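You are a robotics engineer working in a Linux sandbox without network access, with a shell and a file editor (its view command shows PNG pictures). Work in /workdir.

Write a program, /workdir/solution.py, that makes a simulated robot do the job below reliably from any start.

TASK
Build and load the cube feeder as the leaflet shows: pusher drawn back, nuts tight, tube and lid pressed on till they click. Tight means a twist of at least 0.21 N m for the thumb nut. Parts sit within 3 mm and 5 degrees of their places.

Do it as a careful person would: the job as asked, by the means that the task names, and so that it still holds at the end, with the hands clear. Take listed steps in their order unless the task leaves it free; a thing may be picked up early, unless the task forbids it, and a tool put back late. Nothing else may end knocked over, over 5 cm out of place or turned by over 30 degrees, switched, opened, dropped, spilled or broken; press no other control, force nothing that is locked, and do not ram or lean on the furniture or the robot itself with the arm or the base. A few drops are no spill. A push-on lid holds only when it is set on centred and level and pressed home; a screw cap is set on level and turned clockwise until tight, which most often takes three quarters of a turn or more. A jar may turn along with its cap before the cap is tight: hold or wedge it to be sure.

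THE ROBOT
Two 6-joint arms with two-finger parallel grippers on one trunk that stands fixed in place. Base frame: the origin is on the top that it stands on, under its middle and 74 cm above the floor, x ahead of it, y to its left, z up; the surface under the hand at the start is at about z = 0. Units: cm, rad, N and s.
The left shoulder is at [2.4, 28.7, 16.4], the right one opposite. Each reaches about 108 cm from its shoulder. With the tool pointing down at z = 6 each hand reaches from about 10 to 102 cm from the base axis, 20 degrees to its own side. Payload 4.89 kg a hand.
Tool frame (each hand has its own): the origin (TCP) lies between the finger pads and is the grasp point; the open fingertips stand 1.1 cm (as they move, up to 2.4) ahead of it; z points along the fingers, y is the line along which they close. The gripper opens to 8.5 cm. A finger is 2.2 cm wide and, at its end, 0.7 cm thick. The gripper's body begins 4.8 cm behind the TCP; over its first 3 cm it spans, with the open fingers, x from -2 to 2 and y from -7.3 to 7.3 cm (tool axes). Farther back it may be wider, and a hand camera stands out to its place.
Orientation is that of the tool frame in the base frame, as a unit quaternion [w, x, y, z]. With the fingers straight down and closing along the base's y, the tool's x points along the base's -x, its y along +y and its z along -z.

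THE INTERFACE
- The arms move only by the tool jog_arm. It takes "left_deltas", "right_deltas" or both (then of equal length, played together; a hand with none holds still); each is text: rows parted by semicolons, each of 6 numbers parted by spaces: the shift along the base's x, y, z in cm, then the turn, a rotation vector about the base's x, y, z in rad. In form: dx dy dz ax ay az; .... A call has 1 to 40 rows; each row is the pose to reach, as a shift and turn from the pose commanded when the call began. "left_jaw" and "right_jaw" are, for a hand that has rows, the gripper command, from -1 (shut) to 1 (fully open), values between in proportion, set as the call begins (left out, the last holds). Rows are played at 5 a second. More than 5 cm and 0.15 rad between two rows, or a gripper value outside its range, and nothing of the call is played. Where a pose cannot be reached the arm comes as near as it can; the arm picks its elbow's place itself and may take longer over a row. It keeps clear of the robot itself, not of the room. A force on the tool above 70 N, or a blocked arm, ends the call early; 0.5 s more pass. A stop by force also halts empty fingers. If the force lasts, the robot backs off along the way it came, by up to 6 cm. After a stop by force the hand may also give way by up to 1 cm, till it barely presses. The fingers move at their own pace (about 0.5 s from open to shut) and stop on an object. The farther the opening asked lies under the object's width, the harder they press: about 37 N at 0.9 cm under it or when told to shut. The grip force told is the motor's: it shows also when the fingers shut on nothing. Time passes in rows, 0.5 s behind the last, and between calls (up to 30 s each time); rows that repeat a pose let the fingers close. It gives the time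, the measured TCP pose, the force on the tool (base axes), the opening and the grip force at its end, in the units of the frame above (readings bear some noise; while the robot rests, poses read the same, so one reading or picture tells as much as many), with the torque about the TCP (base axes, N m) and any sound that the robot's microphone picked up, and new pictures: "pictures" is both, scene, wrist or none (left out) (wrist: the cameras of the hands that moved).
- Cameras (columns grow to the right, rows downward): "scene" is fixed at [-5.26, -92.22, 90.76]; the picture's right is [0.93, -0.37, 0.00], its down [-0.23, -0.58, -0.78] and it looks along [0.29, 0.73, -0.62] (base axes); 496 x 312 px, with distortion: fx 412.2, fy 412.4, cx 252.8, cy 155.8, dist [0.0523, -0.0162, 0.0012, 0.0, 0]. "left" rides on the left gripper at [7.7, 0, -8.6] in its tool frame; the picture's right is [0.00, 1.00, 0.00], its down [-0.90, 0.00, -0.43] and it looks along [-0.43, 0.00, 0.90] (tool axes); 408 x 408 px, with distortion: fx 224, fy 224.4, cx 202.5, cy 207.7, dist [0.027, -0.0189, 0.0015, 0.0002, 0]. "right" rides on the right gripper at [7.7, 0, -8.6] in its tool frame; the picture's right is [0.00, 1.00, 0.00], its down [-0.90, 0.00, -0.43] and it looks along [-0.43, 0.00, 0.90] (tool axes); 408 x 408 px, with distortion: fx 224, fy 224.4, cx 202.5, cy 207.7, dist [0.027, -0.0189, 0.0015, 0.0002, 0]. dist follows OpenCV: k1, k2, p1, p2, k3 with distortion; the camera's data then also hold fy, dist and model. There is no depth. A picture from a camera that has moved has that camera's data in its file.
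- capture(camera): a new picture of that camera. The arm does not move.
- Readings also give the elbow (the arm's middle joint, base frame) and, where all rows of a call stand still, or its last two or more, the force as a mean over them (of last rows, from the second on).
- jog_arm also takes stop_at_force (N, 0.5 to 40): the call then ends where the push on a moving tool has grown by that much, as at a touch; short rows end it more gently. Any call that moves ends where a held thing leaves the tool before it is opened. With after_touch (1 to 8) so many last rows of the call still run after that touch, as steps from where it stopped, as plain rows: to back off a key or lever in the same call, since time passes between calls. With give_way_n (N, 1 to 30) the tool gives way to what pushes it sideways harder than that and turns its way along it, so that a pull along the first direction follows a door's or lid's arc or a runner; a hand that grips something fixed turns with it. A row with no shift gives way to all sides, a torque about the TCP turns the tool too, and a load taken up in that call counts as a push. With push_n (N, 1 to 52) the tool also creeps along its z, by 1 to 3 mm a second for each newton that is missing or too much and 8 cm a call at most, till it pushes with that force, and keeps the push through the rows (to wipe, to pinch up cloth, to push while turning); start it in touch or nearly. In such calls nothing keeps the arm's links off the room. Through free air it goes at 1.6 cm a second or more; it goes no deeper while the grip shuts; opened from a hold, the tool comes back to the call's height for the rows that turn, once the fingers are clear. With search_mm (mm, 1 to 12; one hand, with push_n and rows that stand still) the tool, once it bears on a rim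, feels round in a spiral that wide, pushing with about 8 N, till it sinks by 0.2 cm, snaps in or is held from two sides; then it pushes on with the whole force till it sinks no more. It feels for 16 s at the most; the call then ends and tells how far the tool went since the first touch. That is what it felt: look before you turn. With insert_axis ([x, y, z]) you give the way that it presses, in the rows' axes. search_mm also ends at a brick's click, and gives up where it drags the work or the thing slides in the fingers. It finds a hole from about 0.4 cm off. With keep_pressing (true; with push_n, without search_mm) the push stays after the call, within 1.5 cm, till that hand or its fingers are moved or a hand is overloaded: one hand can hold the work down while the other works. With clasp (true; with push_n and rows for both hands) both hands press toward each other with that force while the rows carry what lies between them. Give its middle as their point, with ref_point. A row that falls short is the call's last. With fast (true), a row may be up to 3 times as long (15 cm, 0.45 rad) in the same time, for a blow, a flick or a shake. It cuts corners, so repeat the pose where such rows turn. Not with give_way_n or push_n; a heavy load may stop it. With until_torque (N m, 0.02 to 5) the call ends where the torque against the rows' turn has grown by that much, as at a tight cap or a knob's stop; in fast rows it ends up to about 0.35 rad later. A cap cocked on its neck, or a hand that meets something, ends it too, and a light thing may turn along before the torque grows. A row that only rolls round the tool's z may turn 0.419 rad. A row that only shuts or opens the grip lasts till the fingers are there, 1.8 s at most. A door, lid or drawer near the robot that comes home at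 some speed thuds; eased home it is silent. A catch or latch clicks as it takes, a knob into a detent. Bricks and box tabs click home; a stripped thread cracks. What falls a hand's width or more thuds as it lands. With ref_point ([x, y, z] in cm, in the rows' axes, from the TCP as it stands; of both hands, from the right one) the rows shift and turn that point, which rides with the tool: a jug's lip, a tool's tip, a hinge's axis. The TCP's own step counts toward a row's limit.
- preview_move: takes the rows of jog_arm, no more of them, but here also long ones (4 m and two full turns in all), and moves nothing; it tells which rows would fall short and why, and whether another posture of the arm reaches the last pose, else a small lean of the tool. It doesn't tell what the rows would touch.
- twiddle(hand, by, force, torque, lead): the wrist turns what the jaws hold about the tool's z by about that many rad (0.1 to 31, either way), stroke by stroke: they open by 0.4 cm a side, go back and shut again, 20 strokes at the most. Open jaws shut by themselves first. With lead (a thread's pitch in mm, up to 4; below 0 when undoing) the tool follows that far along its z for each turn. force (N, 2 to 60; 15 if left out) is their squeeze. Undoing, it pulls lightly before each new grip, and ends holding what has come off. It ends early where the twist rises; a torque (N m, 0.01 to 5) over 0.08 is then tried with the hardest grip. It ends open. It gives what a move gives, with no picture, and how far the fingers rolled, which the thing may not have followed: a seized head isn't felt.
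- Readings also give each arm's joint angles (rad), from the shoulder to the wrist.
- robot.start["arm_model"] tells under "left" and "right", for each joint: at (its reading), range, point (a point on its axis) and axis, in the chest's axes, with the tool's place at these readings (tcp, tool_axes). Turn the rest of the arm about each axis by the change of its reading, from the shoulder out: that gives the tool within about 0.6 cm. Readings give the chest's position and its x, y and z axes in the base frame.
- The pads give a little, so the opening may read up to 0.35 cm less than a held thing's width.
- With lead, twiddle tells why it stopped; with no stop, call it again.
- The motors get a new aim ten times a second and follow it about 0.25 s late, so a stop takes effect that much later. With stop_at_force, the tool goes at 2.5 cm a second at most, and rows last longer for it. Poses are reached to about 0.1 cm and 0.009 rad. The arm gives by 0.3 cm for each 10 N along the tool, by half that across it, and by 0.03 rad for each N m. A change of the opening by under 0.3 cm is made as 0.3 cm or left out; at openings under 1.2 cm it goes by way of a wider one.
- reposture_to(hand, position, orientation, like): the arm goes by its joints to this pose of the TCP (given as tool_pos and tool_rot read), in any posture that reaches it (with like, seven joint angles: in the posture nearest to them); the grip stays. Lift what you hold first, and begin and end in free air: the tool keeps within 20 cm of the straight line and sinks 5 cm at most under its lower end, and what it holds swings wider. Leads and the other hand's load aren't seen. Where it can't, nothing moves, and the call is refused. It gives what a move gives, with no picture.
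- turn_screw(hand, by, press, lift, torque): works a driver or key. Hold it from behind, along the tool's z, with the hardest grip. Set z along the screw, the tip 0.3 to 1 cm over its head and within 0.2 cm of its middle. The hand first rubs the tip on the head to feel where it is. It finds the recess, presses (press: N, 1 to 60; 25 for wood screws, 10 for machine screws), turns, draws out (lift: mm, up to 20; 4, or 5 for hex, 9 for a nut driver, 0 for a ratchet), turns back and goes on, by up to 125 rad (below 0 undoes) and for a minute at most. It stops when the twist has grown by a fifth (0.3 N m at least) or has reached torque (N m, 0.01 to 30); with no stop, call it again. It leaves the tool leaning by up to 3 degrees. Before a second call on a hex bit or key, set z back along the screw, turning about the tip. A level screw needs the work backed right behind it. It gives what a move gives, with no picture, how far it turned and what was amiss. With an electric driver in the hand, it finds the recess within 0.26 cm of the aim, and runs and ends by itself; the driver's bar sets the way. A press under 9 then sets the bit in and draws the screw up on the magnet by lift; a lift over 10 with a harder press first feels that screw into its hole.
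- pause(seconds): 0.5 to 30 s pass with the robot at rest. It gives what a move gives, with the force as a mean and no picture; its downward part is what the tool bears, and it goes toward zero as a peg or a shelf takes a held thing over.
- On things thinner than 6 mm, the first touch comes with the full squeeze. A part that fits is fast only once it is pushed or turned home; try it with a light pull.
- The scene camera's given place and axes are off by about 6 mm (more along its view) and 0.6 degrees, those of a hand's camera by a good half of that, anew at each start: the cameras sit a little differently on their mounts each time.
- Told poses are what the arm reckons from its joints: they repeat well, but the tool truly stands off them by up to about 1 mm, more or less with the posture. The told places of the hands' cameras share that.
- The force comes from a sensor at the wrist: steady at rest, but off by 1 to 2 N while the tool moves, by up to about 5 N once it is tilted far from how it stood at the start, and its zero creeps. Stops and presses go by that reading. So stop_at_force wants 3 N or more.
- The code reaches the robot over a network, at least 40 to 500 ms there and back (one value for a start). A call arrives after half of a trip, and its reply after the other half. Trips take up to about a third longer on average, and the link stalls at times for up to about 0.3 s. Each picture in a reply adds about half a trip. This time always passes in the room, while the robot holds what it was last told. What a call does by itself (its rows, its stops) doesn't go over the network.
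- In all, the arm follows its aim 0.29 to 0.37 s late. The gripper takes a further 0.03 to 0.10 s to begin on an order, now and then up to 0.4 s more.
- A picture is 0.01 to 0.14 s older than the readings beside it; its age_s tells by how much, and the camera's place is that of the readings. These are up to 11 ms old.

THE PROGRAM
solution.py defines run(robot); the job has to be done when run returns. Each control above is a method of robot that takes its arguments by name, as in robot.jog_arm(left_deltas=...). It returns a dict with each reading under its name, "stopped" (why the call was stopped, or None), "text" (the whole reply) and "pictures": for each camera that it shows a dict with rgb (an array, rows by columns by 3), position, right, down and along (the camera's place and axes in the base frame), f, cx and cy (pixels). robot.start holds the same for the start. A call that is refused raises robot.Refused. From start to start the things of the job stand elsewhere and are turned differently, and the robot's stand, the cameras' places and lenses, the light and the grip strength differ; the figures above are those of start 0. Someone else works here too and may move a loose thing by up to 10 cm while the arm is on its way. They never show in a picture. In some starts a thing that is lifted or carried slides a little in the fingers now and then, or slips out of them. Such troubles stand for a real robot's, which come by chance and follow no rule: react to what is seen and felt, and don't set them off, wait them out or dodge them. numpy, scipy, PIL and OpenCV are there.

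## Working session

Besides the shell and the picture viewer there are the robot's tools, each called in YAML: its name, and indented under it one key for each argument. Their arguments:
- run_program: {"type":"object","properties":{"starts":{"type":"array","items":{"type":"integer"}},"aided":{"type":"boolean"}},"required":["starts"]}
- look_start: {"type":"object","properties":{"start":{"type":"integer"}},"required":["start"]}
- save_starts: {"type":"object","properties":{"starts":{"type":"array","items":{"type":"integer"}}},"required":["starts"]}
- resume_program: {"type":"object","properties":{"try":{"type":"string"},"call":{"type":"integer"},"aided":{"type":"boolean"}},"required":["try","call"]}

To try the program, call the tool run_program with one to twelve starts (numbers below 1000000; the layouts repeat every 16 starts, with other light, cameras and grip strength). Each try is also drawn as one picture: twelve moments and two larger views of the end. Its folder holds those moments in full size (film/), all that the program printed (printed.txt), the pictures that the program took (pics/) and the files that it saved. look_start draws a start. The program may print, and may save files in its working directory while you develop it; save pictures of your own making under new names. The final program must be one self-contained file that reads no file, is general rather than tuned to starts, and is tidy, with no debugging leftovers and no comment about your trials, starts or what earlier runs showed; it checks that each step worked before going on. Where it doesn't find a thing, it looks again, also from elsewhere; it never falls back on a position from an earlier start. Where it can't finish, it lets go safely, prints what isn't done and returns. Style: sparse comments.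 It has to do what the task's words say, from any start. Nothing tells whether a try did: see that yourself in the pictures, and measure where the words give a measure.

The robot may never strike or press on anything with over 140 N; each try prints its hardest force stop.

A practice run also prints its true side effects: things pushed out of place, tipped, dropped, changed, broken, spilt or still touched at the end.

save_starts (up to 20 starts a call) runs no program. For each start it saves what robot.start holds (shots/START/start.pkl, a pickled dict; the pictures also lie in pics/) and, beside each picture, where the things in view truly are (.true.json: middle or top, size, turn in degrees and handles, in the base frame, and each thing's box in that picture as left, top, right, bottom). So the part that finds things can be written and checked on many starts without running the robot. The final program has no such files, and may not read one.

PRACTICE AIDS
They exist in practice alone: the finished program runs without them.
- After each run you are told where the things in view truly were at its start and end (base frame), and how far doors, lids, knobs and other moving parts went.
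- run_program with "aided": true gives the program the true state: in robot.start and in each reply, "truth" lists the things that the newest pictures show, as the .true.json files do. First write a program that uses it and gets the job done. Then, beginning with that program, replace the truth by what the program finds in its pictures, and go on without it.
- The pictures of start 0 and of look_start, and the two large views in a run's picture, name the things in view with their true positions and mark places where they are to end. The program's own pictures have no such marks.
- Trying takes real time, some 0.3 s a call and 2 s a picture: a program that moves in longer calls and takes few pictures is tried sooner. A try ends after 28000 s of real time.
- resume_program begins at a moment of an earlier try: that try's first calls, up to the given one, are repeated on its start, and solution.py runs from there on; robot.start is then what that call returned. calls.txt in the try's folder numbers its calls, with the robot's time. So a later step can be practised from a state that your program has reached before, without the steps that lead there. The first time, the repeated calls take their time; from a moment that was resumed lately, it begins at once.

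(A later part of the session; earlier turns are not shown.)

run_program:
  starts: [0,1,3,7,9]

```text
start 0: the program ran to its end; ended at 1196 s after 523 calls; force stops 0; side effects: none; picture: runs/030_start0/film.png
truly, at the start (base frame, cm): feeder base middle [37.6, -0.9, 3.8], turned -92.0 degrees; pusher middle [35.8, 15.8, 3.7], turned 96.0 degrees; bridge plate middle [26.9, 4.2, 2.1], turned -175.0 degrees; test cube middle [53.2, -26.0, 1.3], turned 178.0 degrees; test cube middle [45.4, -21.3, 2.5], turned 41.0 degrees; test cube middle [24.8, -16.1, 2.5], turned 78.0 degrees; thumb nut middle [27.5, 15.7, 2.0], turned -2.0 degrees; thumb nut middle [26.8, 22.3, 2.0], turned 45.0 degrees; cube tube middle [48.9, -3.5, 4.5], turned -125.0 degrees; tube lid middle [30.5, -26.4, 2.5], turned -29.0 degrees; feeder leaflet middle [63.1, 2.7, 13.3], turned -90.0 degrees; feeder kit board middle [37.6, -0.9, 0.6], turned -92.0 degrees; blue plug middle [54.2, 37.7, 0.7], turned -15.0 degrees; blue plug middle [50.8, 37.7, 0.7], turned -176.0 degrees; green plug middle [47.2, 37.7, 0.7], turned -5.0 degrees; green plug middle [43.8, 37.7, 0.7], turned -64.0 degrees
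truly, at the end (base frame, cm): feeder base middle [37.5, -0.8, 3.8], turned -93.0 degrees; pusher middle [37.7, 3.0, 4.7], turned -93.0 degrees; bridge plate middle [37.3, -2.1, 5.8], turned -93.0 degrees; test cube middle [37.6, -2.2, 3.5], turned 146.0 degrees; test cube middle [37.4, -2.2, 6.0], turned -4.0 degrees; test cube middle [37.5, -1.9, 8.4], turned 87.0 degrees; thumb nut middle [33.4, -1.8, 6.4], turned 39.0 degrees; thumb nut middle [41.4, -2.2, 6.4], turned 14.0 degrees; cube tube middle [37.3, -2.1, 9.0], turned -93.0 degrees; tube lid middle [37.3, -2.1, 12.8], turned -3.0 degrees; green t-shirt middle [34.0, -54.3, 2.5], its own corners (two of the hem, then the upper outer ends) [[37.8, -55.8, 0.2], [33.7, -50.9, 3.9], [31.8, -43.6, 1.8], [39.2, -64.8, 0.1]], the middle of its top edge [22.1, -49.0, 0.5], 23% lying open; white plug middle [40.2, 37.7, 0.7], turned -5.0 degrees; white plug middle [36.8, 37.7, 0.7], turned -64.0 degrees; green plug middle [43.8, 37.7, 0.7], turned -64.0 degrees; white lead middle [38.5, 49.4, 0.2]; red plug middle [33.2, 37.7, 0.7], turned -4.0 degrees
[c51] test drop pusher [-7.9 -1.1  7.5]
[c111] test drop bridge [-1.8 -5.5  7. ]
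[c218] test drop second nut [-3.1 -5.7  6.5]
[c332] test drop red cube [ 3.   1.2 12.9]
[c338] the red cube is not in the tube
[c387] test drop yellow cube [ 2.   0.3 12.9]
[c393] the yellow cube is not in the tube
[c450] test drop green cube [ 2.6 -1.2 12.9]
[c456] the green cube is not in the tube
The feeder is built and loaded.

start 1: the program ran to its end; ended at 1234 s after 641 calls; force stops 0; side effects: none; picture: runs/030_start1/film.png
truly, at the start (base frame, cm): feeder base middle [37.0, -10.0, 3.8], turned -90.0 degrees; pusher middle [28.8, 9.8, 3.7], turned 129.0 degrees; bridge plate middle [29.8, 20.3, 1.8], turned 139.0 degrees; test cube middle [30.4, -22.2, 2.5], turned -120.0 degrees; test cube middle [44.0, -21.6, 2.5], turned 99.0 degrees; test cube middle [32.6, -28.6, 2.5], turned -6.0 degrees; thumb nut middle [24.7, -3.0, 2.0], turned -82.0 degrees; thumb nut middle [45.7, -7.7, 2.0], turned 11.0 degrees; cube tube middle [47.4, -15.7, 4.5], turned 27.0 degrees; tube lid middle [51.1, -36.2, 2.1], turned 14.0 degrees; feeder leaflet middle [63.0, -10.0, 13.3], turned -90.0 degrees; blue plug middle [54.2, 27.7, 0.7], turned -15.0 degrees; blue plug middle [50.8, 27.7, 0.7], turned -176.0 degrees; green plug middle [47.2, 27.7, 0.7], turned -5.0 degrees; feeder kit board middle [37.0, -10.0, 0.6], turned -90.0 degrees; green plug middle [43.7, 27.7, 0.7], turned -64.0 degrees
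truly, at the end (base frame, cm): feeder base middle [36.9, -9.9, 3.8], turned -90.0 degrees; pusher middle [37.0, -6.1, 4.7], turned -91.0 degrees; bridge plate middle [36.9, -11.1, 5.8], turned 90.0 degrees; test cube middle [36.9, -11.2, 3.5], turned -57.0 degrees; test cube middle [36.9, -11.2, 6.0], turned 93.0 degrees; test cube middle [36.8, -11.1, 8.4], turned 0.0 degrees; thumb nut middle [32.9, -11.1, 6.4], turned -141.0 degrees; thumb nut middle [40.9, -11.2, 6.4], turned 16.0 degrees; cube tube middle [36.9, -11.1, 9.0], turned 0.0 degrees; tube lid middle [36.9, -11.1, 12.8], turned 0.0 degrees; white lead middle [38.5, 39.5, 0.2]; green lead middle [45.5, 39.5, 0.2]; red lead middle [31.5, 39.5, 0.2]; blue lead middle [52.5, 39.5, 0.2]; white plug middle [40.2, 27.7, 0.7], turned -5.0 degrees; white plug middle [36.7, 27.7, 0.7], turned -64.0 degrees
[c45] test drop pusher [-9.3 -3.2  7.4]
[c125] the left arm was stopped: stopped in row 6 (left hand): the held thing left the tool; the commanded pose is no
[c203] test drop first nut [-0.8  4.5  6.5]
[c278] the left arm was stopped: stopped in row 5 (left hand): the held thing left the tool; the commanded pose is no
[c389] test drop red cube [ 6.  -2.8 12.4]
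[c395] the red cube is not in the tube
[c444] the red cube had bounced toward the outlet
[c464] test drop yellow cube [ 3.4  1.6 12.9]
[c470] the yellow cube is not in the tube
[c513] test drop green cube [ 1.8 -0.2 12.9]
[c519] the green cube is not in the tube
[c602] the lid did not go in
The feeder is built and loaded.

start 3: the program ran to its end; ended at 1729 s after 754 calls; force stops 0; side effects: none; picture: runs/030_start3/film.png
truly, at the start (base frame, cm): feeder base middle [42.0, 2.5, 3.8], turned 178.0 degrees; pusher middle [28.4, 2.4, 3.7], turned 87.0 degrees; bridge plate middle [24.0, 22.7, 1.7], turned -40.0 degrees; test cube middle [40.3, -35.8, 1.3], turned 17.0 degrees; test cube middle [51.9, -22.1, 1.3], turned 83.0 degrees; test cube middle [30.4, -32.9, 2.5], turned -43.0 degrees; thumb nut middle [38.5, 14.7, 2.0], turned -72.0 degrees; thumb nut middle [43.9, 24.2, 1.0], turned -16.0 degrees; cube tube middle [34.4, -23.4, 4.5], turned 126.0 degrees; tube lid middle [23.1, -29.1, 2.3], turned -110.0 degrees; feeder leaflet middle [63.0, -5.0, 13.3], turned -90.0 degrees; blue plug middle [50.8, 32.7, 0.7], turned -176.0 degrees; blue plug middle [54.2, 32.7, 0.7], turned -15.0 degrees; green plug middle [47.2, 32.7, 0.7], turned -5.0 degrees; green plug middle [43.8, 32.7, 0.7], turned -64.0 degrees; white plug middle [40.2, 32.7, 0.7], turned -5.0 degrees
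truly, at the end (base frame, cm): feeder base middle [42.0, 2.5, 3.8], turned 178.0 degrees; pusher middle [45.9, 2.4, 4.7], turned 178.0 degrees; bridge plate middle [40.8, 2.6, 5.8], turned -2.0 degrees; test cube middle [40.3, -35.8, 1.3], turned 17.0 degrees; test cube middle [51.9, -22.1, 1.3], turned 83.0 degrees; test cube middle [30.4, -32.9, 2.5], turned -43.0 degrees; thumb nut middle [40.6, -1.5, 6.4], turned 162.0 degrees; thumb nut middle [40.9, 6.5, 6.4], turned -51.0 degrees; cube tube middle [26.1, 2.4, 4.5], turned 96.0 degrees; tube lid middle [23.0, -29.1, 2.2], turned -109.0 degrees; white lead middle [38.5, 44.4, 0.2]; green lead middle [45.5, 44.4, 0.2]; red lead middle [31.5, 44.5, 0.2]; white plug middle [40.2, 32.7, 0.7], turned -5.0 degrees; white plug middle [36.8, 32.7, 0.7], turned -64.0 degrees; green plug middle [43.8, 32.7, 0.7], turned -64.0 degrees
[c46] test drop pusher [-2.9  0.1  7.9]
[c78] the bridge is not where it was
[c96] the left arm was stopped: stopped in row 8 (left hand): the held thing left the tool; the commanded pose is no
[c116] test drop bridge [ 1.6 -0.5  7.1]
[c135] the left arm was stopped: stopped in row 6 (left hand): the held thing left the tool; the commanded pose is no
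[c198] test drop first nut [1.5 2.2 7.5]
[c370] test drop tube [1.9 3.2 8.2]
[c458] the tube is not where it was
[c508] the tube is nowhere to be seen
[c557] the tube is nowhere to be seen
Not done: tube, red cube, yellow cube, green cube, lid. Stopped because the tube is nowhere to be seen.

start 7: the program ran to its end; ended at 945 s after 509 calls; force stops 0; side effects: none; picture: runs/030_start7/film.png
truly, at the start (base frame, cm): feeder base middle [42.4, -5.4, 3.8], turned -5.0 degrees; pusher middle [42.4, 21.8, 3.7], turned 83.0 degrees; bridge plate middle [23.5, 1.5, 2.0], turned 175.0 degrees; test cube middle [22.1, -30.2, 1.3], turned -3.0 degrees; test cube middle [34.8, -22.6, 2.5], turned 73.0 degrees; test cube middle [28.3, -11.6, 2.5], turned -170.0 degrees; thumb nut middle [27.7, 25.5, 0.8], turned 50.0 degrees; thumb nut middle [36.2, 26.4, 0.8], turned -37.0 degrees; cube tube middle [47.2, -17.4, 4.5], turned -42.0 degrees; tube lid middle [43.7, -31.8, 2.5], turned -146.0 degrees; blue plug middle [50.8, 32.7, 0.7], turned -176.0 degrees; blue plug middle [54.2, 32.7, 0.7], turned -15.0 degrees; green plug middle [47.2, 32.7, 0.7], turned -5.0 degrees; green plug middle [43.7, 32.7, 0.7], turned -64.0 degrees; white plug middle [40.2, 32.7, 0.7], turned -5.0 degrees; white plug middle [36.7, 32.7, 0.7], turned -64.0 degrees
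truly, at the end (base frame, cm): feeder base middle [42.4, -5.4, 3.8], turned -5.0 degrees; pusher middle [38.5, -5.1, 4.7], turned -5.0 degrees; bridge plate middle [43.5, -5.4, 5.8], turned 175.0 degrees; test cube middle [43.6, -5.4, 8.4], turned -98.0 degrees; thumb nut middle [43.9, -1.5, 6.4], turned 129.0 degrees; thumb nut middle [43.3, -9.5, 6.4], turned -19.0 degrees; cube tube middle [43.5, -5.4, 9.0], turned -5.0 degrees; tube lid middle [43.5, -5.4, 12.8], turned 175.0 degrees; white lead middle [38.5, 44.5, 0.2]; green lead middle [45.5, 44.5, 0.2]; red lead middle [31.5, 44.5, 0.2]; white plug middle [40.2, 32.7, 0.7], turned -5.0 degrees; white plug middle [36.7, 32.7, 0.7], turned -64.0 degrees; green plug middle [43.7, 32.7, 0.7], turned -64.0 degrees; green t-shirt middle [34.0, -59.3, 2.5], its own corners (two of the hem, then the upper outer ends) [[37.8, -60.8, 0.2], [33.8, -55.9, 3.9], [31.8, -48.6, 1.8], [39.2, -69.8, 0.1]], the middle of its top edge [22.1, -54.0, 0.5], 23% lying open; red plug middle [33.2, 32.7, 0.7], turned -4.0 degrees
[c46] test drop pusher [-3.1  1.8  7.9]
[c130] test drop bridge [0.9 0.4 7.1]
[c195] test drop first nut [-2.5  9.   6.6]
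[c379] test drop yellow cube [-0.  -2.9 12.9]
[c385] the yellow cube is not in the tube
[c427] test drop green cube [-0.8 -0.9 12.9]
[c433] the green cube is not in the tube
The feeder is built and loaded.

start 9: the program ran to its end; ended at 1403 s after 706 calls; force stops 0; side effects: none; picture: runs/030_start9/film.png
truly, at the start (base frame, cm): feeder base middle [37.0, -5.0, 3.8], turned -90.0 degrees; pusher middle [37.7, 25.8, 3.2], turned 83.0 degrees; bridge plate middle [35.5, 11.0, 2.1], turned 148.0 degrees; test cube middle [48.4, -27.2, 2.5], turned 175.0 degrees; test cube middle [36.4, -22.4, 2.5], turned 88.0 degrees; test cube middle [28.8, -27.8, 2.5], turned -169.0 degrees; thumb nut middle [27.8, -4.1, 2.0], turned -48.0 degrees; thumb nut middle [45.1, 14.4, 2.0], turned -131.0 degrees; cube tube middle [47.9, -18.7, 4.5], turned -8.0 degrees; tube lid middle [22.6, -12.5, 2.1], turned -180.0 degrees; feeder leaflet middle [62.5, -5.6, 13.3], turned -92.0 degrees; blue plug middle [54.2, 32.7, 0.7], turned -15.0 degrees; blue plug middle [50.8, 32.7, 0.7], turned -176.0 degrees; green plug middle [47.2, 32.7, 0.7], turned -5.0 degrees; green plug middle [43.8, 32.7, 0.7], turned -64.0 degrees; feeder kit board middle [37.0, -5.0, 0.6], turned -90.0 degrees
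truly, at the end (base frame, cm): feeder base middle [36.9, -4.8, 3.8], turned -90.0 degrees; pusher middle [36.9, -1.0, 4.7], turned -90.0 degrees; bridge plate middle [36.9, -6.0, 5.8], turned 90.0 degrees; test cube middle [36.9, -6.0, 6.0], turned -176.0 degrees; test cube middle [36.9, -6.1, 8.4], turned 125.0 degrees; thumb nut middle [40.9, -6.0, 6.4], turned -104.0 degrees; thumb nut middle [32.9, -6.0, 6.4], turned -75.0 degrees; cube tube middle [36.9, -6.0, 9.0], turned 89.0 degrees; tube lid middle [36.9, -6.0, 12.8], turned 89.0 degrees; white lead middle [38.5, 44.4, 0.2]; green lead middle [45.5, 44.4, 0.2]; red lead middle [31.5, 44.5, 0.2]; white plug middle [40.2, 32.7, 0.7], turned -5.0 degrees; white plug middle [36.8, 32.7, 0.7], turned -64.0 degrees; green plug middle [43.8, 32.7, 0.7], turned -64.0 degrees; green t-shirt middle [34.0, -59.3, 2.5], its own corners (two of the hem, then the upper outer ends) [[37.8, -60.8, 0.2], [33.7, -55.9, 3.9], [31.8, -48.6, 1.8], [39.2, -69.8, 0.1]], the middle of its top edge [22.1, -54.0, 0.5], 23% lying open
[c60] test drop pusher [-6.6 -1.7  7.4]
[c136] test drop bridge [ 0.4 -0.1  7.1]
[c161] the left arm was stopped: stopped in row 9 (left hand): the held thing left the tool; the commanded pose is no
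[c253] test drop second nut [-0.6 -2.9  7.6]
[c339] test drop tube [5.3 3.6 7.8]
[c422] test drop red cube [ 4.4  1.7 12.9]
[c428] the red cube is not in the tube
[c485] test drop yellow cube [ 7.6 -0.5 12.4]
[c491] the yellow cube is not in the tube
[c533] test drop green cube [ 3.  -0.7 12.9]
[c539] the green cube is not in the tube
[c566] the green cube has moved
[c634] test drop lid [ 7.5 -2.9 12.4]
[c653] the right arm was stopped: stopped in row 15 (right hand): the held thing left the tool; the commanded pose is
The feeder is built and loaded.
```

```bash
cd /workdir/runs; awk '/c370 /,/c510 /' 030_start3/log.txt | grep -v " base \|tracked" | cut -c1-170 | head -40
```

```text
[c370 v93 845s] TROUBLE test drop tube [1.9 3.2 8.2]
[c376 v95 853s] sighted tube False [(0.55, [26.4, 2.3, 4.6], 172)]
[c381 v97 865s] sighted tube True []
[c391 v101 884s] sighted tube False [(0.47, [26.2, 2.5, 4.5], 177), (0.43, [26.1, 2.4, 4.3], 178)]
[c396 v103 902s] sighted tube True [(0.38, [52.4, -0.3, 6.1], 70), (0.26, [32.4, 2.4, 4.6], 72)]
[c406 v107 924s] sighted tube False [(0.35, [51.6, -15.4, 4.0], 52)]
[c411 v109 936s] sighted tube True [(0.57, [26.1, 2.5, 4.6], 179), (0.02, [32.8, 3.4, 6.7], 87)]
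[c414 v110 950s] doubtful tube 0.0
[c414 v110 950s] sighted tube False []
[c419 v112 962s] sighted tube False []
[c423 v114 968s] sighted tube True []
[c433 v118 987s] sighted tube False [(0.25, [30.7, 5.3, 3.7], 75), (-1.2, [28.9, 34.1, -0.6], 83)]
[c438 v120 1002s] sighted tube True [(0.45, [25.8, 2.2, 4.4], 111), (0.24, [25.6, 2.0, 4.1], 106)]
[c448 v124 1024s] sighted tube False [(0.36, [25.8, 6.6, 3.2], 91)]
[c453 v126 1036s] sighted tube True [(0.56, [26.1, 2.5, 4.6], 180), (0.27, [27.4, 2.6, 4.2], 150)]
[c458 v128 1051s] examined tube right 0.46 [26.06  2.37  4.58] [ 72.6 178.6]
[c458 v128 1051s] TROUBLE the tube is not where it was
[c464 v130 1066s] sighted tube False []
[c468 v132 1072s] sighted tube True []
[c478 v136 1091s] sighted tube False [(0.24, [30.3, 5.8, 4.1], 79), (-1.07, [29.2, 34.0, 0.5], 73)]
[c483 v138 1105s] sighted tube True [(0.39, [52.4, -0.3, 6.2], 69), (0.34, [25.9, 2.1, 4.4], 111)]
[c493 v142 1127s] sighted tube False [(0.29, [49.7, -15.0, 5.1], 46), (0.24, [26.5, 3.9, 5.1], 158)]
[c498 v144 1139s] sighted tube True [(0.16, [27.5, 2.6, 4.1], 149), (0.15, [33.0, 3.8, 5.5], 47)]
[c508 v148 1161s] sighted tube False [(-0.13, [29.6, 34.5, 1.6], 72), (-0.61, [25.5, 33.9, 2.3], 161)]
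[c508 v148 1161s] TROUBLE the tube is nowhere to be seen
[c513 v150 1176s] sighted tube False []
[c517 v152 1181s] sighted tube True []
[c527 v156 1200s] sighted tube False [(0.37, [26.2, 2.5, 4.6], 179), (0.33, [26.1, 2.5, 4.2], 180)]
[c532 v158 1218s] sighted tube True [(0.32, [25.8, 2.2, 4.2], 111), (0.18, [26.5, 2.1, 5.4], 110)]
[c542 v162 1241s] sighted tube False []
[c547 v164 1252s] sighted tube True [(0.47, [26.1, 2.5, 4.5], 180), (0.27, [26.4, 2.4, 5.1], 116)]
[c557 v168 1274s] sighted tube False [(0.24, [31.3, 3.0, 3.2], 71)]
[c557 v168 1274s] TROUBLE the tube is nowhere to be seen
[c562 v170 1289s] sighted tube False []
[c566 v172 1294s] sighted tube True []
[c576 v176 1313s] sighted tube False [(0.23, [30.2, 5.9, 4.1], 80), (0.19, [27.4, 2.1, 5.1], 153)]
[c581 v178 1328s] sighted tube True [(0.35, [25.9, 2.1, 4.4], 111), (0.27, [25.9, 2.2, 4.6], 109)]
[c591 v182 1350s] sighted tube False [(0.03, [50.8, -15.6, 3.9], 46)]
[c596 v184 1362s] sighted tube True [(0.46, [26.2, 2.5, 4.6], 179), (0.46, [26.1, 2.5, 4.5], 180)]
[c606 v188 1385s] sighted tube False [(0.19, [30.0, 33.6, 2.2], 75)]
```

```bash
cd /workdir/dev && ls; wc -l p*.py; ls ../runs | tail -20; cat mk.sh
```

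```text
D.pkl
base.py
bench_dark.py
colstat.py
dbg.py
dims.py
e.py
e1.py
e2.py
e3.py
e4.py
e5.py
ed.py
fit_base.py
fit_fing.py
fit_parts.py
geo.py
hands.py
lib.py
mc.py
mk.sh
mont.py
new.txt
nodbg.py
off.py
old.txt
p1_geometry.py
p2_old.txt
p2_vision.py
p3_motion.py
p4_task.py
show.py
sv.py
t1.py
t10.py
t11.py
t12.py
t13.py
t14.py
t15.py
t16.py
t2.py
t3.py
t4.py
t5.py
t6.py
t7.py
t8.py
t9.py
tb.py
tblack.py
tc.py
tcal.py
tcube.py
tcv.py
tfun.py
th.py
thand.py
tl.py
tlid.py
tred.py
truth.py
tsurvey.py
tt.py
v1.py
x1.py
x2.py
x3.py
x4.py
   316 p1_geometry.py
   550 p2_vision.py
   390 p3_motion.py
   910 p4_task.py
  2166 total
025_start35
025_start36
025_start37
025_start38
025_start45
026_start0
026_start12
026_start14
026_start2
027_start0
027_start12
027_start14
027_start2
028_start12
029_start2
030_start0
030_start1
030_start3
030_start7
030_start9
#!/bin/bash
# mk.sh [extra files]: build a dev solution
cd /workdir/dev; cat p1_geometry.py p2_vision.py p3_motion.py p4_task.py "$@" > ../solution.py; python3 -m py_compile ../solution.py
```

```bash
cd /workdir/dev && ./mk.sh dbg.py x1.py; cat p4_task.py | sed -n 1,470p
```

```text
# ---------------------------------------------------------------- the job

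ORDER = ("pusher", "bridge", "first nut", "second nut", "tube", "red cube", "yellow cube", "green cube", "lid")
PUSHER_BACK, PUSHER_ENTRY = -3.9, 0.55
LID_DEPTH = 0.8
MOST_FAILURES = 14
NUT_WIDTH, RUN_DOWN, NUT_TWIST, LEAST_TWIST = 2.9, 25.0, 0.31, 0.26
CLOSE_UPS = ((-1, 4.5, 15), (-8, -4.5, 15))
FEEDER_LEVELS = BOARD_TOP + np.array([FLOOR, 2.3, BLOCK_TOP, SOCKET_TOP, DECK + TUBE_HEIGHT])
PLATE_SPOTS = [(x, y, FLOOR + 1) for x in (-7, -4, 6.5) for y in (-4, 4)] + [(5.2, 0, FLOOR + 1)]
LEVEL = (1, 1, 0.001, 1e-4, 1e-4, 0.2)


def note(*words):
    print(*words)


class Hands:
    """Moves the arms about without touching anything."""

    def __init__(self, robot):
        readings = dict(robot.start)
        self.arms = {side: Arm(robot, side, readings) for side in ("left", "right")}
        self.bench = Bench()
        self.parts = self.bench.parts
        self.busy = self.upset = None

    def outline(self, arm, width):
        """Points on the hand and its load, also where the load would hang if it slid."""
        points = hand_points(round(width, 1))
        if arm.part is None:
            return points
        load = apply(arm.grip, arm.part.shape.hull)
        return np.vstack([points, load, load + arm.overlap * UP])

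    def route(self, arm, start, goal, roll, width):
        """Poses from start to goal that climb over whatever lies between. A load is carried low."""
        points = self.outline(arm, max(arm.width, width or 0))
        far = norm(goal[:2, 3] - start[:2, 3]) > 4 or norm(turn_between(start, goal)) > 0.3
        floor = 0 if not far else 2.0 if arm.part else 7.5
        level = placed(goal, (*goal[:2, 3], start[2, 3]))
        poses = [start] + arm.line(start, level, roll, 3.0)
        ends = np.array([start[2, 3], goal[2, 3]])
        lows = np.full(len(poses), ends.min()) if arm.part else np.linspace(*ends, len(poses))
        heights = []
        for T, z in zip(poses, lows):
            z = max(z, floor - (points @ T[2, :3]).min())
            while z < 40 and self.bench.room(placed(T, (*T[:2, 3], z)), points, arm.part)[1] < 0.5 + 0.7 * far:
                z += 0.7
            heights.append(z)
        heights[0], heights[-1] = max(heights[0], ends[0]), max(heights[-1], ends[1])
        apart = np.abs(np.subtract.outer(range(len(poses)), range(len(poses))))
        heights = (np.array(heights) - 3.0 * np.maximum(apart - 1, 0)).max(1)
        poses = [placed(T, (*T[:2, 3], z)) for T, z in zip(poses, heights)]
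        up = arm.line(start, poses[0]) if heights[0] > ends[0] + 0.1 else []
        down = poses[-1:] + arm.line(poses[-1], goal, stride=2.5) if heights[-1] > ends[1] + 0.1 else []
        return up + poses[0 if up else 1:] + down

    def travel(self, arm, goal, width=None):
        q = arm.solve(goal, 0, 0.05)
        if q is None:
            raise Trouble(f"the {arm.side} arm cannot reach {goal[:3, 3].round(1)}")
        start, roll = arm.tool, arm.roll_sign * (q[-1] - arm.joints[-1])
        path = self.route(arm, start, goal, roll, width)
        if any(arm.solve(T, -0.5, 0.03) is None for T in path[1:-1:2]):
            path = self.detour(arm, goal, width) or path
        arm.follow(path + [goal], width)
        if norm(arm.tool[:3, 3] - goal[:3, 3]) > 0.3 or norm(turn_between(arm.tool, goal)) > 0.02:
            arm.move(goal)
        if norm(arm.tool[:3, 3] - goal[:3, 3]) > 0.5 or norm(turn_between(arm.tool, goal)) > 0.04:
            arm.missed.append(goal)
            raise Trouble(f"the {arm.side} arm fell short of {goal[:3, 3].round(1)}")

    def detour(self, arm, goal, width):
        """A way round, farther out from the arm's foot, with the turning done out there."""
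        points = self.outline(arm, max(arm.width, width or 0))
        for distance in (8, 15):
            stops = [arm.tool, arm.tool, goal, goal]
            for k in (1, 2):
                out = stops[k][:2, 3] - arm.points[0][:2]
                push = np.clip(25 + distance - norm(out), 0, distance)
                stops[k] = shifted(stops[k], (*(out / norm(out) * push), 2))
                while stops[k][2, 3] < 40 and min(self.bench.room(stops[k], points, arm.part)) < 1.5:
                    stops[k] = shifted(stops[k], UP)
            angles = [arm.joints] + [arm.solve(T, 0, 0.05) for T in stops[1:]]
            if all(q is not None for q in angles):
                path = sum((self.route(arm, A, B, arm.roll_sign * (b[-1] - a[-1]), width)
                            for A, B, a, b in zip(stops, stops[1:], angles, angles[1:])), [])
                if all(arm.solve(T, -0.5, 0.03) is not None for T in path[1:-1:2]):
                    note("detour", distance)
                    return path
        note("no detour")
        return None

    def take_turn(self, arm):
        """Gets the other arm out of the way."""
        if self.busy is not arm:
            other = next(other for other in self.arms.values() if other is not arm)
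            self.travel(other, other.rest)
            self.busy = arm

    def leaning(self, arm, point, lean):
        """A turn that leans the hand's top away from the arm's foot."""
        out = np.r_[point[:2] - arm.points[0][:2], 0]
        return pose(turn=lean * np.cross(UP, out / norm(out)))

    def view_poses(self, arm, point, offsets, yaw):
        """Tool poses that put the camera at these offsets from a point, turned as near to yaw as can be reached."""
        points = self.outline(arm, arm.width if arm.part else FULL_OPEN)
        for rise, lean, turn in itertools.product((0, 4, 9), (0, 0.3, 0.55), (0, 0.6, -0.6, 1.3, -1.3, 2.1, -2.1, PI)):
            R = self.leaning(arm, point, lean) @ rot_z(yaw + turn)
            poses = [placed(R @ DOWN, point + apply(R, offset + rise * UP) - apply(R @ DOWN, CAMERA[:3, 3]))
                     for offset in offsets]
            if all(min(self.bench.room(T, points, arm.part)) > 1.0 and arm.solve(T) is not None for T in poses):
                return poses
        raise Trouble(f"the {arm.side} camera cannot get a view of {point.round(1)}")

    def look_at(self, arm, point, offsets, yaw=0.0):
        self.take_turn(arm)
        views = []
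        for T in self.view_poses(arm, np.asarray(point, float), np.array(offsets, float), yaw):
            self.travel(arm, T, None if arm.part else FULL_OPEN)
            views.append(arm.look())
            views[-1].mark_plate(self.bench.assembly())
        return views

    def arms_near(self, point, bias=0.0):
        sides = ("left", "right") if point[1] > self.bench.base[1, 3] / 2 + bias else ("right", "left")
        return [self.arms[side] for side in sides]


class Finder(Hands):
    """Keeps track of where things are."""

    def survey(self, x=36.0, height=42.0):
        R, views = rot_y(0.21) @ DOWN, []
        for side, ys in (("left", (24, 4)), ("right", (-36, -16))):
            arm = self.arms[side]
            if arm.tool[2, 3] < 29:
                self.travel(arm, placed(DOWN, (max(arm.tool[0, 3], 38), arm.tool[1, 3], 31)))
            self.take_turn(arm)
            for y in ys:
                self.travel(arm, placed(R, (x, y, height) - apply(R, CAMERA[:3, 3])), FULL_OPEN)
                views.append(arm.look())
        return views

    def sight_base(self, views):
        fits = []
        for T in base_guesses(views):
            near = sorted(views, key=lambda v: norm(v.camera[:2, 3] - T[:2, 3]))[:1]
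            blockers = [(shape, T @ inv(self.bench.base) @ place) for shape, place in self.bench.assembly()[1:]]
            T = align(BASE, T, near, (5, 4, 3, 2, 1.5), (3, 3, 0.3, 0.01, 0.01, 1), blockers=blockers)
            fits.append((support(BASE, T, near, blockers=blockers), T))
        score, T = max(fits, key=lambda f: f[0], default=(0, None))
        note("base seen", [round(f[0], 2) for f in fits])
        if score < 0.5:
            raise Trouble("the feeder base is not in view")
        self.move_base(placed(T, (*T[:2, 3], BOARD_TOP)))

    def move_base(self, T):
        for part in self.parts.values():
            if part.fitted:
                part.pose = T @ inv(self.bench.base) @ part.pose
        self.bench.base = T

    def track_base(self, views, held=(), spread=FLAT):
        """Updates the base's pose; tells whether it is still about where it was."""
        blockers = self.bench.assembly()[1:] + list(held)
        T = align(BASE, self.bench.base, views, (6, 4, 3, 2, 1.5, 1.2), spread, blockers=blockers)
        score = support(BASE, T, views, blockers=blockers)
        note("base", round(score, 2), (T[:3, 3] - self.bench.base[:3, 3]).round(3), round(np.degrees(wrap(yaw_of(T) - yaw_of(self.bench.base))), 2))
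        if score > 0.5:
            self.move_base(T)
        return score > 0.5

    def check_base(self, arm, views, strict=False):
        if not self.track_base(views):
            self.find_base(arm)
            if strict:
                raise Trouble("the feeder base is not where it was")

    def find_base(self, arm):
        views = self.look_at(arm, self.bench.base[:3, 3], [(-2, 0, 32)])
        self.sight_base(views)
        views = self.look_at(arm, self.bench.base[:3, 3], [(-1, 4, 28), (-8, -4, 28)])
        if not self.track_base(views, spread=(3, 3, 0.02, 0.01, 0.01, 1)):
            raise Trouble("the feeder base cannot be made out")

    def calibrate_arm(self, arm):
        middle = apply(self.bench.base, (0, 0, 3))
        views = self.look_at(arm, middle, [(-1, 0, 24)])
        for yaw, offset in ((0.0, (-10, 0, 15)), (1.5, (-7, 0, 16)), (-1.5, (-7, 0, 16)), (-2.4, (-4, 0, 17))):
            views += self.look_at(arm, middle, [offset], arm.sign * yaw)
        T = calibrate(arm.eye, BASE, self.bench.base, views, 0.02)
        scores = [support(BASE, T, [view]) for view in views]
        note("calibrated", arm.side, np.round(scores, 2), arm.eye.mount[:3, 3].round(3),
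             np.degrees(turn_between(np.eye(4), arm.eye.mount)).round(2), round(arm.eye.zoom, 4),
             T[:3, 3].round(2), np.degrees(turn_between(np.eye(4), T)).round(2))
        if min(scores) < 0.5:
            arm.eye.mount, arm.eye.zoom = np.eye(4), 1.0
            raise Trouble("the views of the base do not agree")
        arm.calibrated = True
        self.move_base(T)

    def take_stock(self):
        bench = self.bench
        views = self.survey()
        bench.board = find_board(views)
        bench.leaflet = None if bench.board is None else find_leaflet(views, bench.board)
        if bench.leaflet is None:
            raise Trouble("the board or the leaflet is not in view")
        self.sight_base(views)
        for side in ("right", "left"):
            if not self.arms[side].calibrated:
                self.calibrate_arm(self.arms[side])
        bench.board = align(BOARD, bench.board, views, (4, 3, 2, 1.5), FLAT)
        note("board", bench.board[:2, 3].round(2), np.degrees(yaw_of(bench.board)).round(1), "leaflet", bench.leaflet[:2, 3].round(1))
        for part in self.parts.values():
            part.pose = None
        for part in self.parts.values():
            self.sight(part, views, 0.55)
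        bench.note_clutter(views)

    def blockers_for(self, part, on_feeder=None):
        """What may hide the part or pass for it; for a part that lies on the feeder, only the latter."""
        if self.bench.on_feeder(part.middle) if on_feeder is None else on_feeder:
            return [(p.shape, p.pose) for p in self.parts.values()
                    if p is not part and p.pose is not None and p.colour == part.colour]
        return [(shape, T) for shape, T in self.bench.things(part)
                if shape is not LEAFLET and (shape is not BASE or part.colour == "dark")]

    def loose_parts(self):
        return [p for p in self.parts.values() if not p.fitted and all(p is not arm.part for arm in self.arms.values())]

    def sight(self, part, views, least, near=None, on_feeder=False):
        """Takes the best match wherever the part's colour shows in the work area, if it is good enough."""
        bench, shown = self.bench, self.blockers_for(part, on_feeder)
        top = max(apply(T, shape.corners)[:, 2].max() for shape, T in bench.assembly())
        levels = [z for z in FEEDER_LEVELS if z < top + 0.5] if on_feeder else [BOARD_TOP]
        spots = [(view, uv, view.point_at(uv, z + part.shape.centre[2]), z)
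                 for view in views for uv in blobs(view, part, shown) for z in levels]
        if on_feeder and part.colour == "dark":
            spots += [(view, view.project(point)[0], point, levels[0])
                      for view in views for point in apply(bench.base, PLATE_SPOTS) if view.sees(point)[0]]
        spots.sort(key=lambda s: norm(s[2] - s[0].camera[:3, 3]))
        done, found = [], []
        for view, uv, point, z in spots:
            wanted = bench.on_feeder(point) if on_feeder else bench.in_work_area(view.point_at(uv, 2 * part.shape.middle[2]))
            if not wanted or any(norm(point - p) < 1.2 for p in done) or (near is not None and norm((point - near)[:2]) > 18):
                continue
            done.append(point)
            others = sorted((v for v in views if v is not view and v.sees(point)[0]),
                            key=lambda v: norm(v.camera[:3, 3] - point))
            floor = z if on_feeder else bench.level_at(point)
            for finalists in (3, 9):
                score, T = recognise(part, [view] + others[:1], uv, floor, bench.bed_gap, shown, finalists)
                if not 0.4 < score < 0.75:
                    break
            middle, gaps = apply(T, part.shape.middle), bench.part_gap(apply(T, part.shape.hull), part)
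            doubts = sum(norm(middle - p) < 2 for p in part.false_alarms) + bench.cluttered(middle)
            if bench.in_work_area(middle) and np.percentile(gaps, 12) > -0.15:
                found.append((score - 0.1 * doubts, T))
                if found[-1][0] > 0.8:
                    break
        found.sort(key=lambda f: -f[0])
        note("sighted", part.name, on_feeder, [(round(float(s), 2), apply(T, part.shape.middle).round(1).tolist(), round(np.degrees(tilt_of(T)))) for s, T in found[:2]])
        if found and found[0][0] > least:
            part.pose = found[0][1]
            return True
        return False

    def search(self, part):
        """Looks round where the part was last seen, then on the feeder and over the whole bench from several heights."""
        if part.last_seen is not None:
            spot = np.r_[part.last_seen[:2], BOARD_TOP]
            if self.sight(part, self.look_at(self.arms_near(spot)[0], spot, [(-2, 5, 30), (-6, -5, 30)]), 0.62, spot):
                return
        for turn, (x, height, least) in enumerate(((36, 42, 0.58), (28, 38, 0.5), (42, 46, 0.42))):
            if part.last_seen is not None or turn == 2:
                spot = apply(self.bench.base, (0, 0, 4))
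                views = self.look_at(self.arms_near(spot)[0], spot, [(-1, 4, 23), (-5, -4, 23)], (0, 1.3, -1.3)[turn])
                if self.sight(part, views, least + 0.1, on_feeder=True):
                    return
            if self.sight(part, self.survey(x, height), least):
                return
        raise Trouble(f"the {part.name} is nowhere to be seen")

    def lose(self, part, where=None):
        part.last_seen = part.middle if where is None else where
        part.pose, part.fitted, part.fast, part.sought = None, False, False, False

    def doubt(self, part):
        part.false_alarms.append(part.middle)
        self.lose(part)

    def review(self, views):
        """Makes sure that the loose parts in these views are still where they were."""
        for part in self.loose_parts():
            if part.pose is not None:
                share = coverage(part, part.pose, views, self.blockers_for(part), unseen=1.0)
                if share < 0.4:
                    note("doubtful", part.name, round(share, 2))
                    if not self.sight(part, views, 0.62, part.middle) and share < 0.15:
                        self.lose(part)

    def round_up(self, wanted):
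        """Looks for the wanted part, and once for any other that is lost, lest the hand run into it."""
        if wanted.pose is None:
            self.search(wanted)
        for part in self.loose_parts():
            if part.pose is None and not part.sought:
                part.sought = True
                with contextlib.suppress(Trouble):
                    self.search(part)

    def overlook(self, arm, part):
        """Looks over the way from the part to the base."""
        views = self.look_at(arm, (2 * part.middle + self.bench.base[:3, 3]) / 3, [(-5, 0, 32)])
        if views[0].sees(apply(self.bench.base, BASE.hull)).mean() > 0.6:
            self.check_base(arm, views)
        self.review(views)

    def examine(self, arm, part):
        """Measures a loose part from close by."""
        middle, heights = part.middle, apply(part.pose, part.shape.corners)[:, 2]
        views = self.look_at(arm, (*middle[:2], heights.max()), CLOSE_UPS, (0, 0, 1.3, -1.3)[part.failures % 4])
        blockers = self.blockers_for(part)
        uv = views[0].project(apply(part.pose, part.shape.centre))[0]
        floor = max(self.bench.level_at(middle), heights.min() - 0.3)
        score, T = recognise(part, views, uv, floor, self.bench.bed_gap, blockers, 10, part.pose)
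        note("examined", part.name, arm.side, round(score, 2), apply(T, part.shape.middle).round(2), np.degrees([yaw_of(T), tilt_of(T)]).round(1))
        if score < 0.6:
            self.doubt(part)
            raise Trouble(f"the {part.name} is not where it was")
        part.pose = self.steadied(part, T, views, blockers)
        self.bench.claim(part)
        return views

    def steadied(self, part, T, views, blockers=()):
        """A part that is nearly level lies quite level, and as high as what it lies on."""
        if tilt_of(T) > 0.07:
            return T
        level = self.bench.level_at(T[:3, 3])
        grounded = abs(T[2, 3] - level) < 0.25
        T = placed(rot_z(yaw_of(T)), (*T[:2, 3], level if grounded else T[2, 3]))
        return align(part.shape, T, views, (2, 1.5, 1.2), (3, 3, 0.006 if grounded else 0.3, 1e-4, 1e-4, 1), blockers=blockers)

    def track(self, part, views, held=()):
        """Refines where a fitted part stands, at its known height."""
        blockers = self.bench.assembly(part) + list(held)
        T = align(part.shape, part.pose, views, (3, 2, 1.5, 1.2), LEVEL, blockers=blockers)
        score = support(part.shape, T, views, blockers=blockers)
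        note("tracked", part.name, round(score, 2), (T[:3, 3] - part.pose[:3, 3]).round(2), round(np.degrees(wrap(yaw_of(T) - yaw_of(part.pose))), 1))
        if score > 0.45 and norm(T[:3, 3] - part.pose[:3, 3]) < 0.25:
            part.pose = T


class Handler(Finder):
    """Picks parts up and sets them down."""

    def grasp_room(self, part, grasp, T):
        """How freely the open hand comes down to this grasp on the part lying at T; below 0 if it does not."""
        points, tool = hand_points(grasp.opening), T @ grasp.tool
        drop = reach_of(grasp.width) - reach_of(grasp.opening)
        least = 1.0
        for z in (drop, -1.5, -3.5):
            ground, things = self.bench.room(tool @ pose((0, 0, z)), points, part)
            least = min(least, 3 * (ground - 0.12), things - 0.2)
            if least < 0:
                break
        return least

    @staticmethod
    def reachable(arm, tool):
        return all(arm.solve(tool @ pose((0, 0, z))) is not None for z in (0, -4))

    def pick(self, arm, part, grasp, views):
        """Checks from just above that the part is still there, and grips it."""
        self.travel(arm, part.pose @ grasp.tool @ pose((0, 0, -3.5)), grasp.opening)
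        view = arm.look()
        T = align(part.shape, part.pose, [view], (4, 3, 2), (1, 1, 0.01, 0.01, 0.01, 0.3), held=True)
        there, moved = support(part.shape, T, [view], held=True), norm(apply(T, part.shape.middle) - part.middle)
        note("above", part.name, round(there, 2), (T[:3, 3] - part.pose[:3, 3]).round(2), "lean", round(np.degrees(lean_of(arm.tool))), "depth", grasp.depth, "w", grasp.width)
        if there < 0.4 or moved > 0.35:
            raise Trouble(f"the {part.name} has moved")
        blockers = self.blockers_for(part)
        T = align(part.shape, part.pose, views + [view], (2, 1.5, 1.2), blockers=blockers)
        part.pose = self.steadied(part, T, views + [view], blockers)
        goal = part.pose @ grasp.tool
        if arm.feel(goal, 6, 0.5) and norm(arm.tool[:3, 3] - goal[:3, 3]) > 0.3:
            raise Trouble(f"the fingers met something beside the {part.name}")
        arm.settle(goal, tolerance=0.07)
        arm.set_width(grasp.width + 0.25)
        arm.set_width(0)
        note("gripped", part.name, arm.width, arm.reading("finger_force"), arm.force)
        if not grasp.width - 0.45 < arm.width < grasp.width + 0.3:
            arm.set_width(max(grasp.opening, arm.width + 0.8))
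            raise Trouble(f"the fingers did not close on the {part.name}")
        arm.part, arm.grasp, arm.grip = part, grasp, self.centred(inv(arm.tool) @ part.pose, grasp)
        part.pose = None

    @staticmethod
    def centred(grip, grasp):
        """The pads square and centre the part; only its place between them is kept."""
        error = grip @ grasp.tool
        return pose((error[0, 3], 0, error[2, 3]), (0, turn_between(np.eye(4), error)[1], 0)) @ inv(grasp.tool)

    @staticmethod
    def lift(arm):
        arm.move(shifted(arm.tool, 2.5 * UP), stride=1.0)

    @staticmethod
    def check_grip(arm, view):
        """Measures how the part sits between the fingers; it must still be straight and well held."""
        score, grip = measure_grip(view, arm.part, arm.grip)
        if score > 0.42:
            arm.grip = grip
        swing = tilt_of(arm.grip @ arm.grasp.tool) / (0.16 if arm.part.shape is PUSHER else 0.07)
        off_centre = arm.part.shape in (TUBE, LID, NUT) and abs(apply(arm.grip, arm.part.shape.middle)[0]) > 0.4
        if score <= 0.42 or arm.overlap < 0.3 or swing > 1 or off_centre:
            raise Trouble(f"the {arm.part.name} has slid in the fingers")

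    def release(self, arm):
        arm.part = None
        arm.set_width(arm.grasp.opening)
        arm.back_off(4)

    def free_spots(self, arm, part, near):
        """Empty places on the board that are easy to reach, best first."""
        bench = self.bench
        grid = apply(bench.board, list(itertools.product(np.arange(-19, 19.1), np.arange(-34, 34.1), [BOARD_TOP])))
        taken = [*grid[np.minimum(bench.gap(grid + 0.6 * UP, part), bench.gap(grid + 3 * UP, part)) < 0.5], *bench.bad_spots]
        need = norm(np.ptp(part.shape.corners, axis=0)[:2]) / 2 if part.shape is not TUBE else 3.5
        scored = []
        for point, clearance in zip(grid, cKDTree(taken).query(grid)[0]):
            inside = -bench.off_board(point) - need
            if clearance > need + 0.3 and inside > 0 and norm(point[:2] - arm.points[0][:2]) > 31:
                scored.append((min(clearance - need, inside + 2, 4.5) - 0.12 * norm(point - near), point))
        spots = []
        for _, point in sorted(scored, key=lambda s: -s[0]):
            if all(norm(point - other) > 5 for other in spots):
                spots.append(point)
        return spots[:5]

    def landings(self, arm, part, grasp, R, spots, tool):
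        """Poses on the free spots, lying as R, to which this grasp can bring the part."""
        yaws = sorted(spins(12), key=lambda S: norm(turn_between(tool, S @ R @ grasp.tool)))
        for spot, S in itertools.product(spots, yaws):
            T = rest_at(part.shape, S @ R, spot, BOARD_TOP)
            if self.grasp_room(part, grasp, T) > 0 and self.reachable(arm, T @ grasp.tool):
                yield T

    def transfers(self, arm, part, T, stage, patience):
        """Grasps that take the part lying at T, each with a rest in which it can lay it down, best first."""
        options = []
        for cost, grasp, R in lay_downs(part, stage):
            lean = lean_of(T @ grasp.tool)
            if lean < MOST_LEAN and self.bench.headroom(T @ grasp.tool, hand_points(grasp.opening)) > 0.12:
                options.append((cost + lean ** 2, grasp, R))
        roomy = (o[1:] for o in sorted(options, key=lambda o: o[0]) if self.grasp_room(part, o[1], T) > 0)
        return (o for o in itertools.islice(roomy, patience) if self.reachable(arm, T @ o[0].tool))

    def moving_plan(self, arm, part):
        """A grasp, and a place where it leaves the part upright, or lying so that it can be stood up from there."""
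        spots = self.free_spots(arm, part, part.middle)
        for stage in range(1 if part.shape is CUBE else 3):
            tries = collections.Counter()
            for grasp, R in self.transfers(arm, part, part.pose, stage, 80):
```

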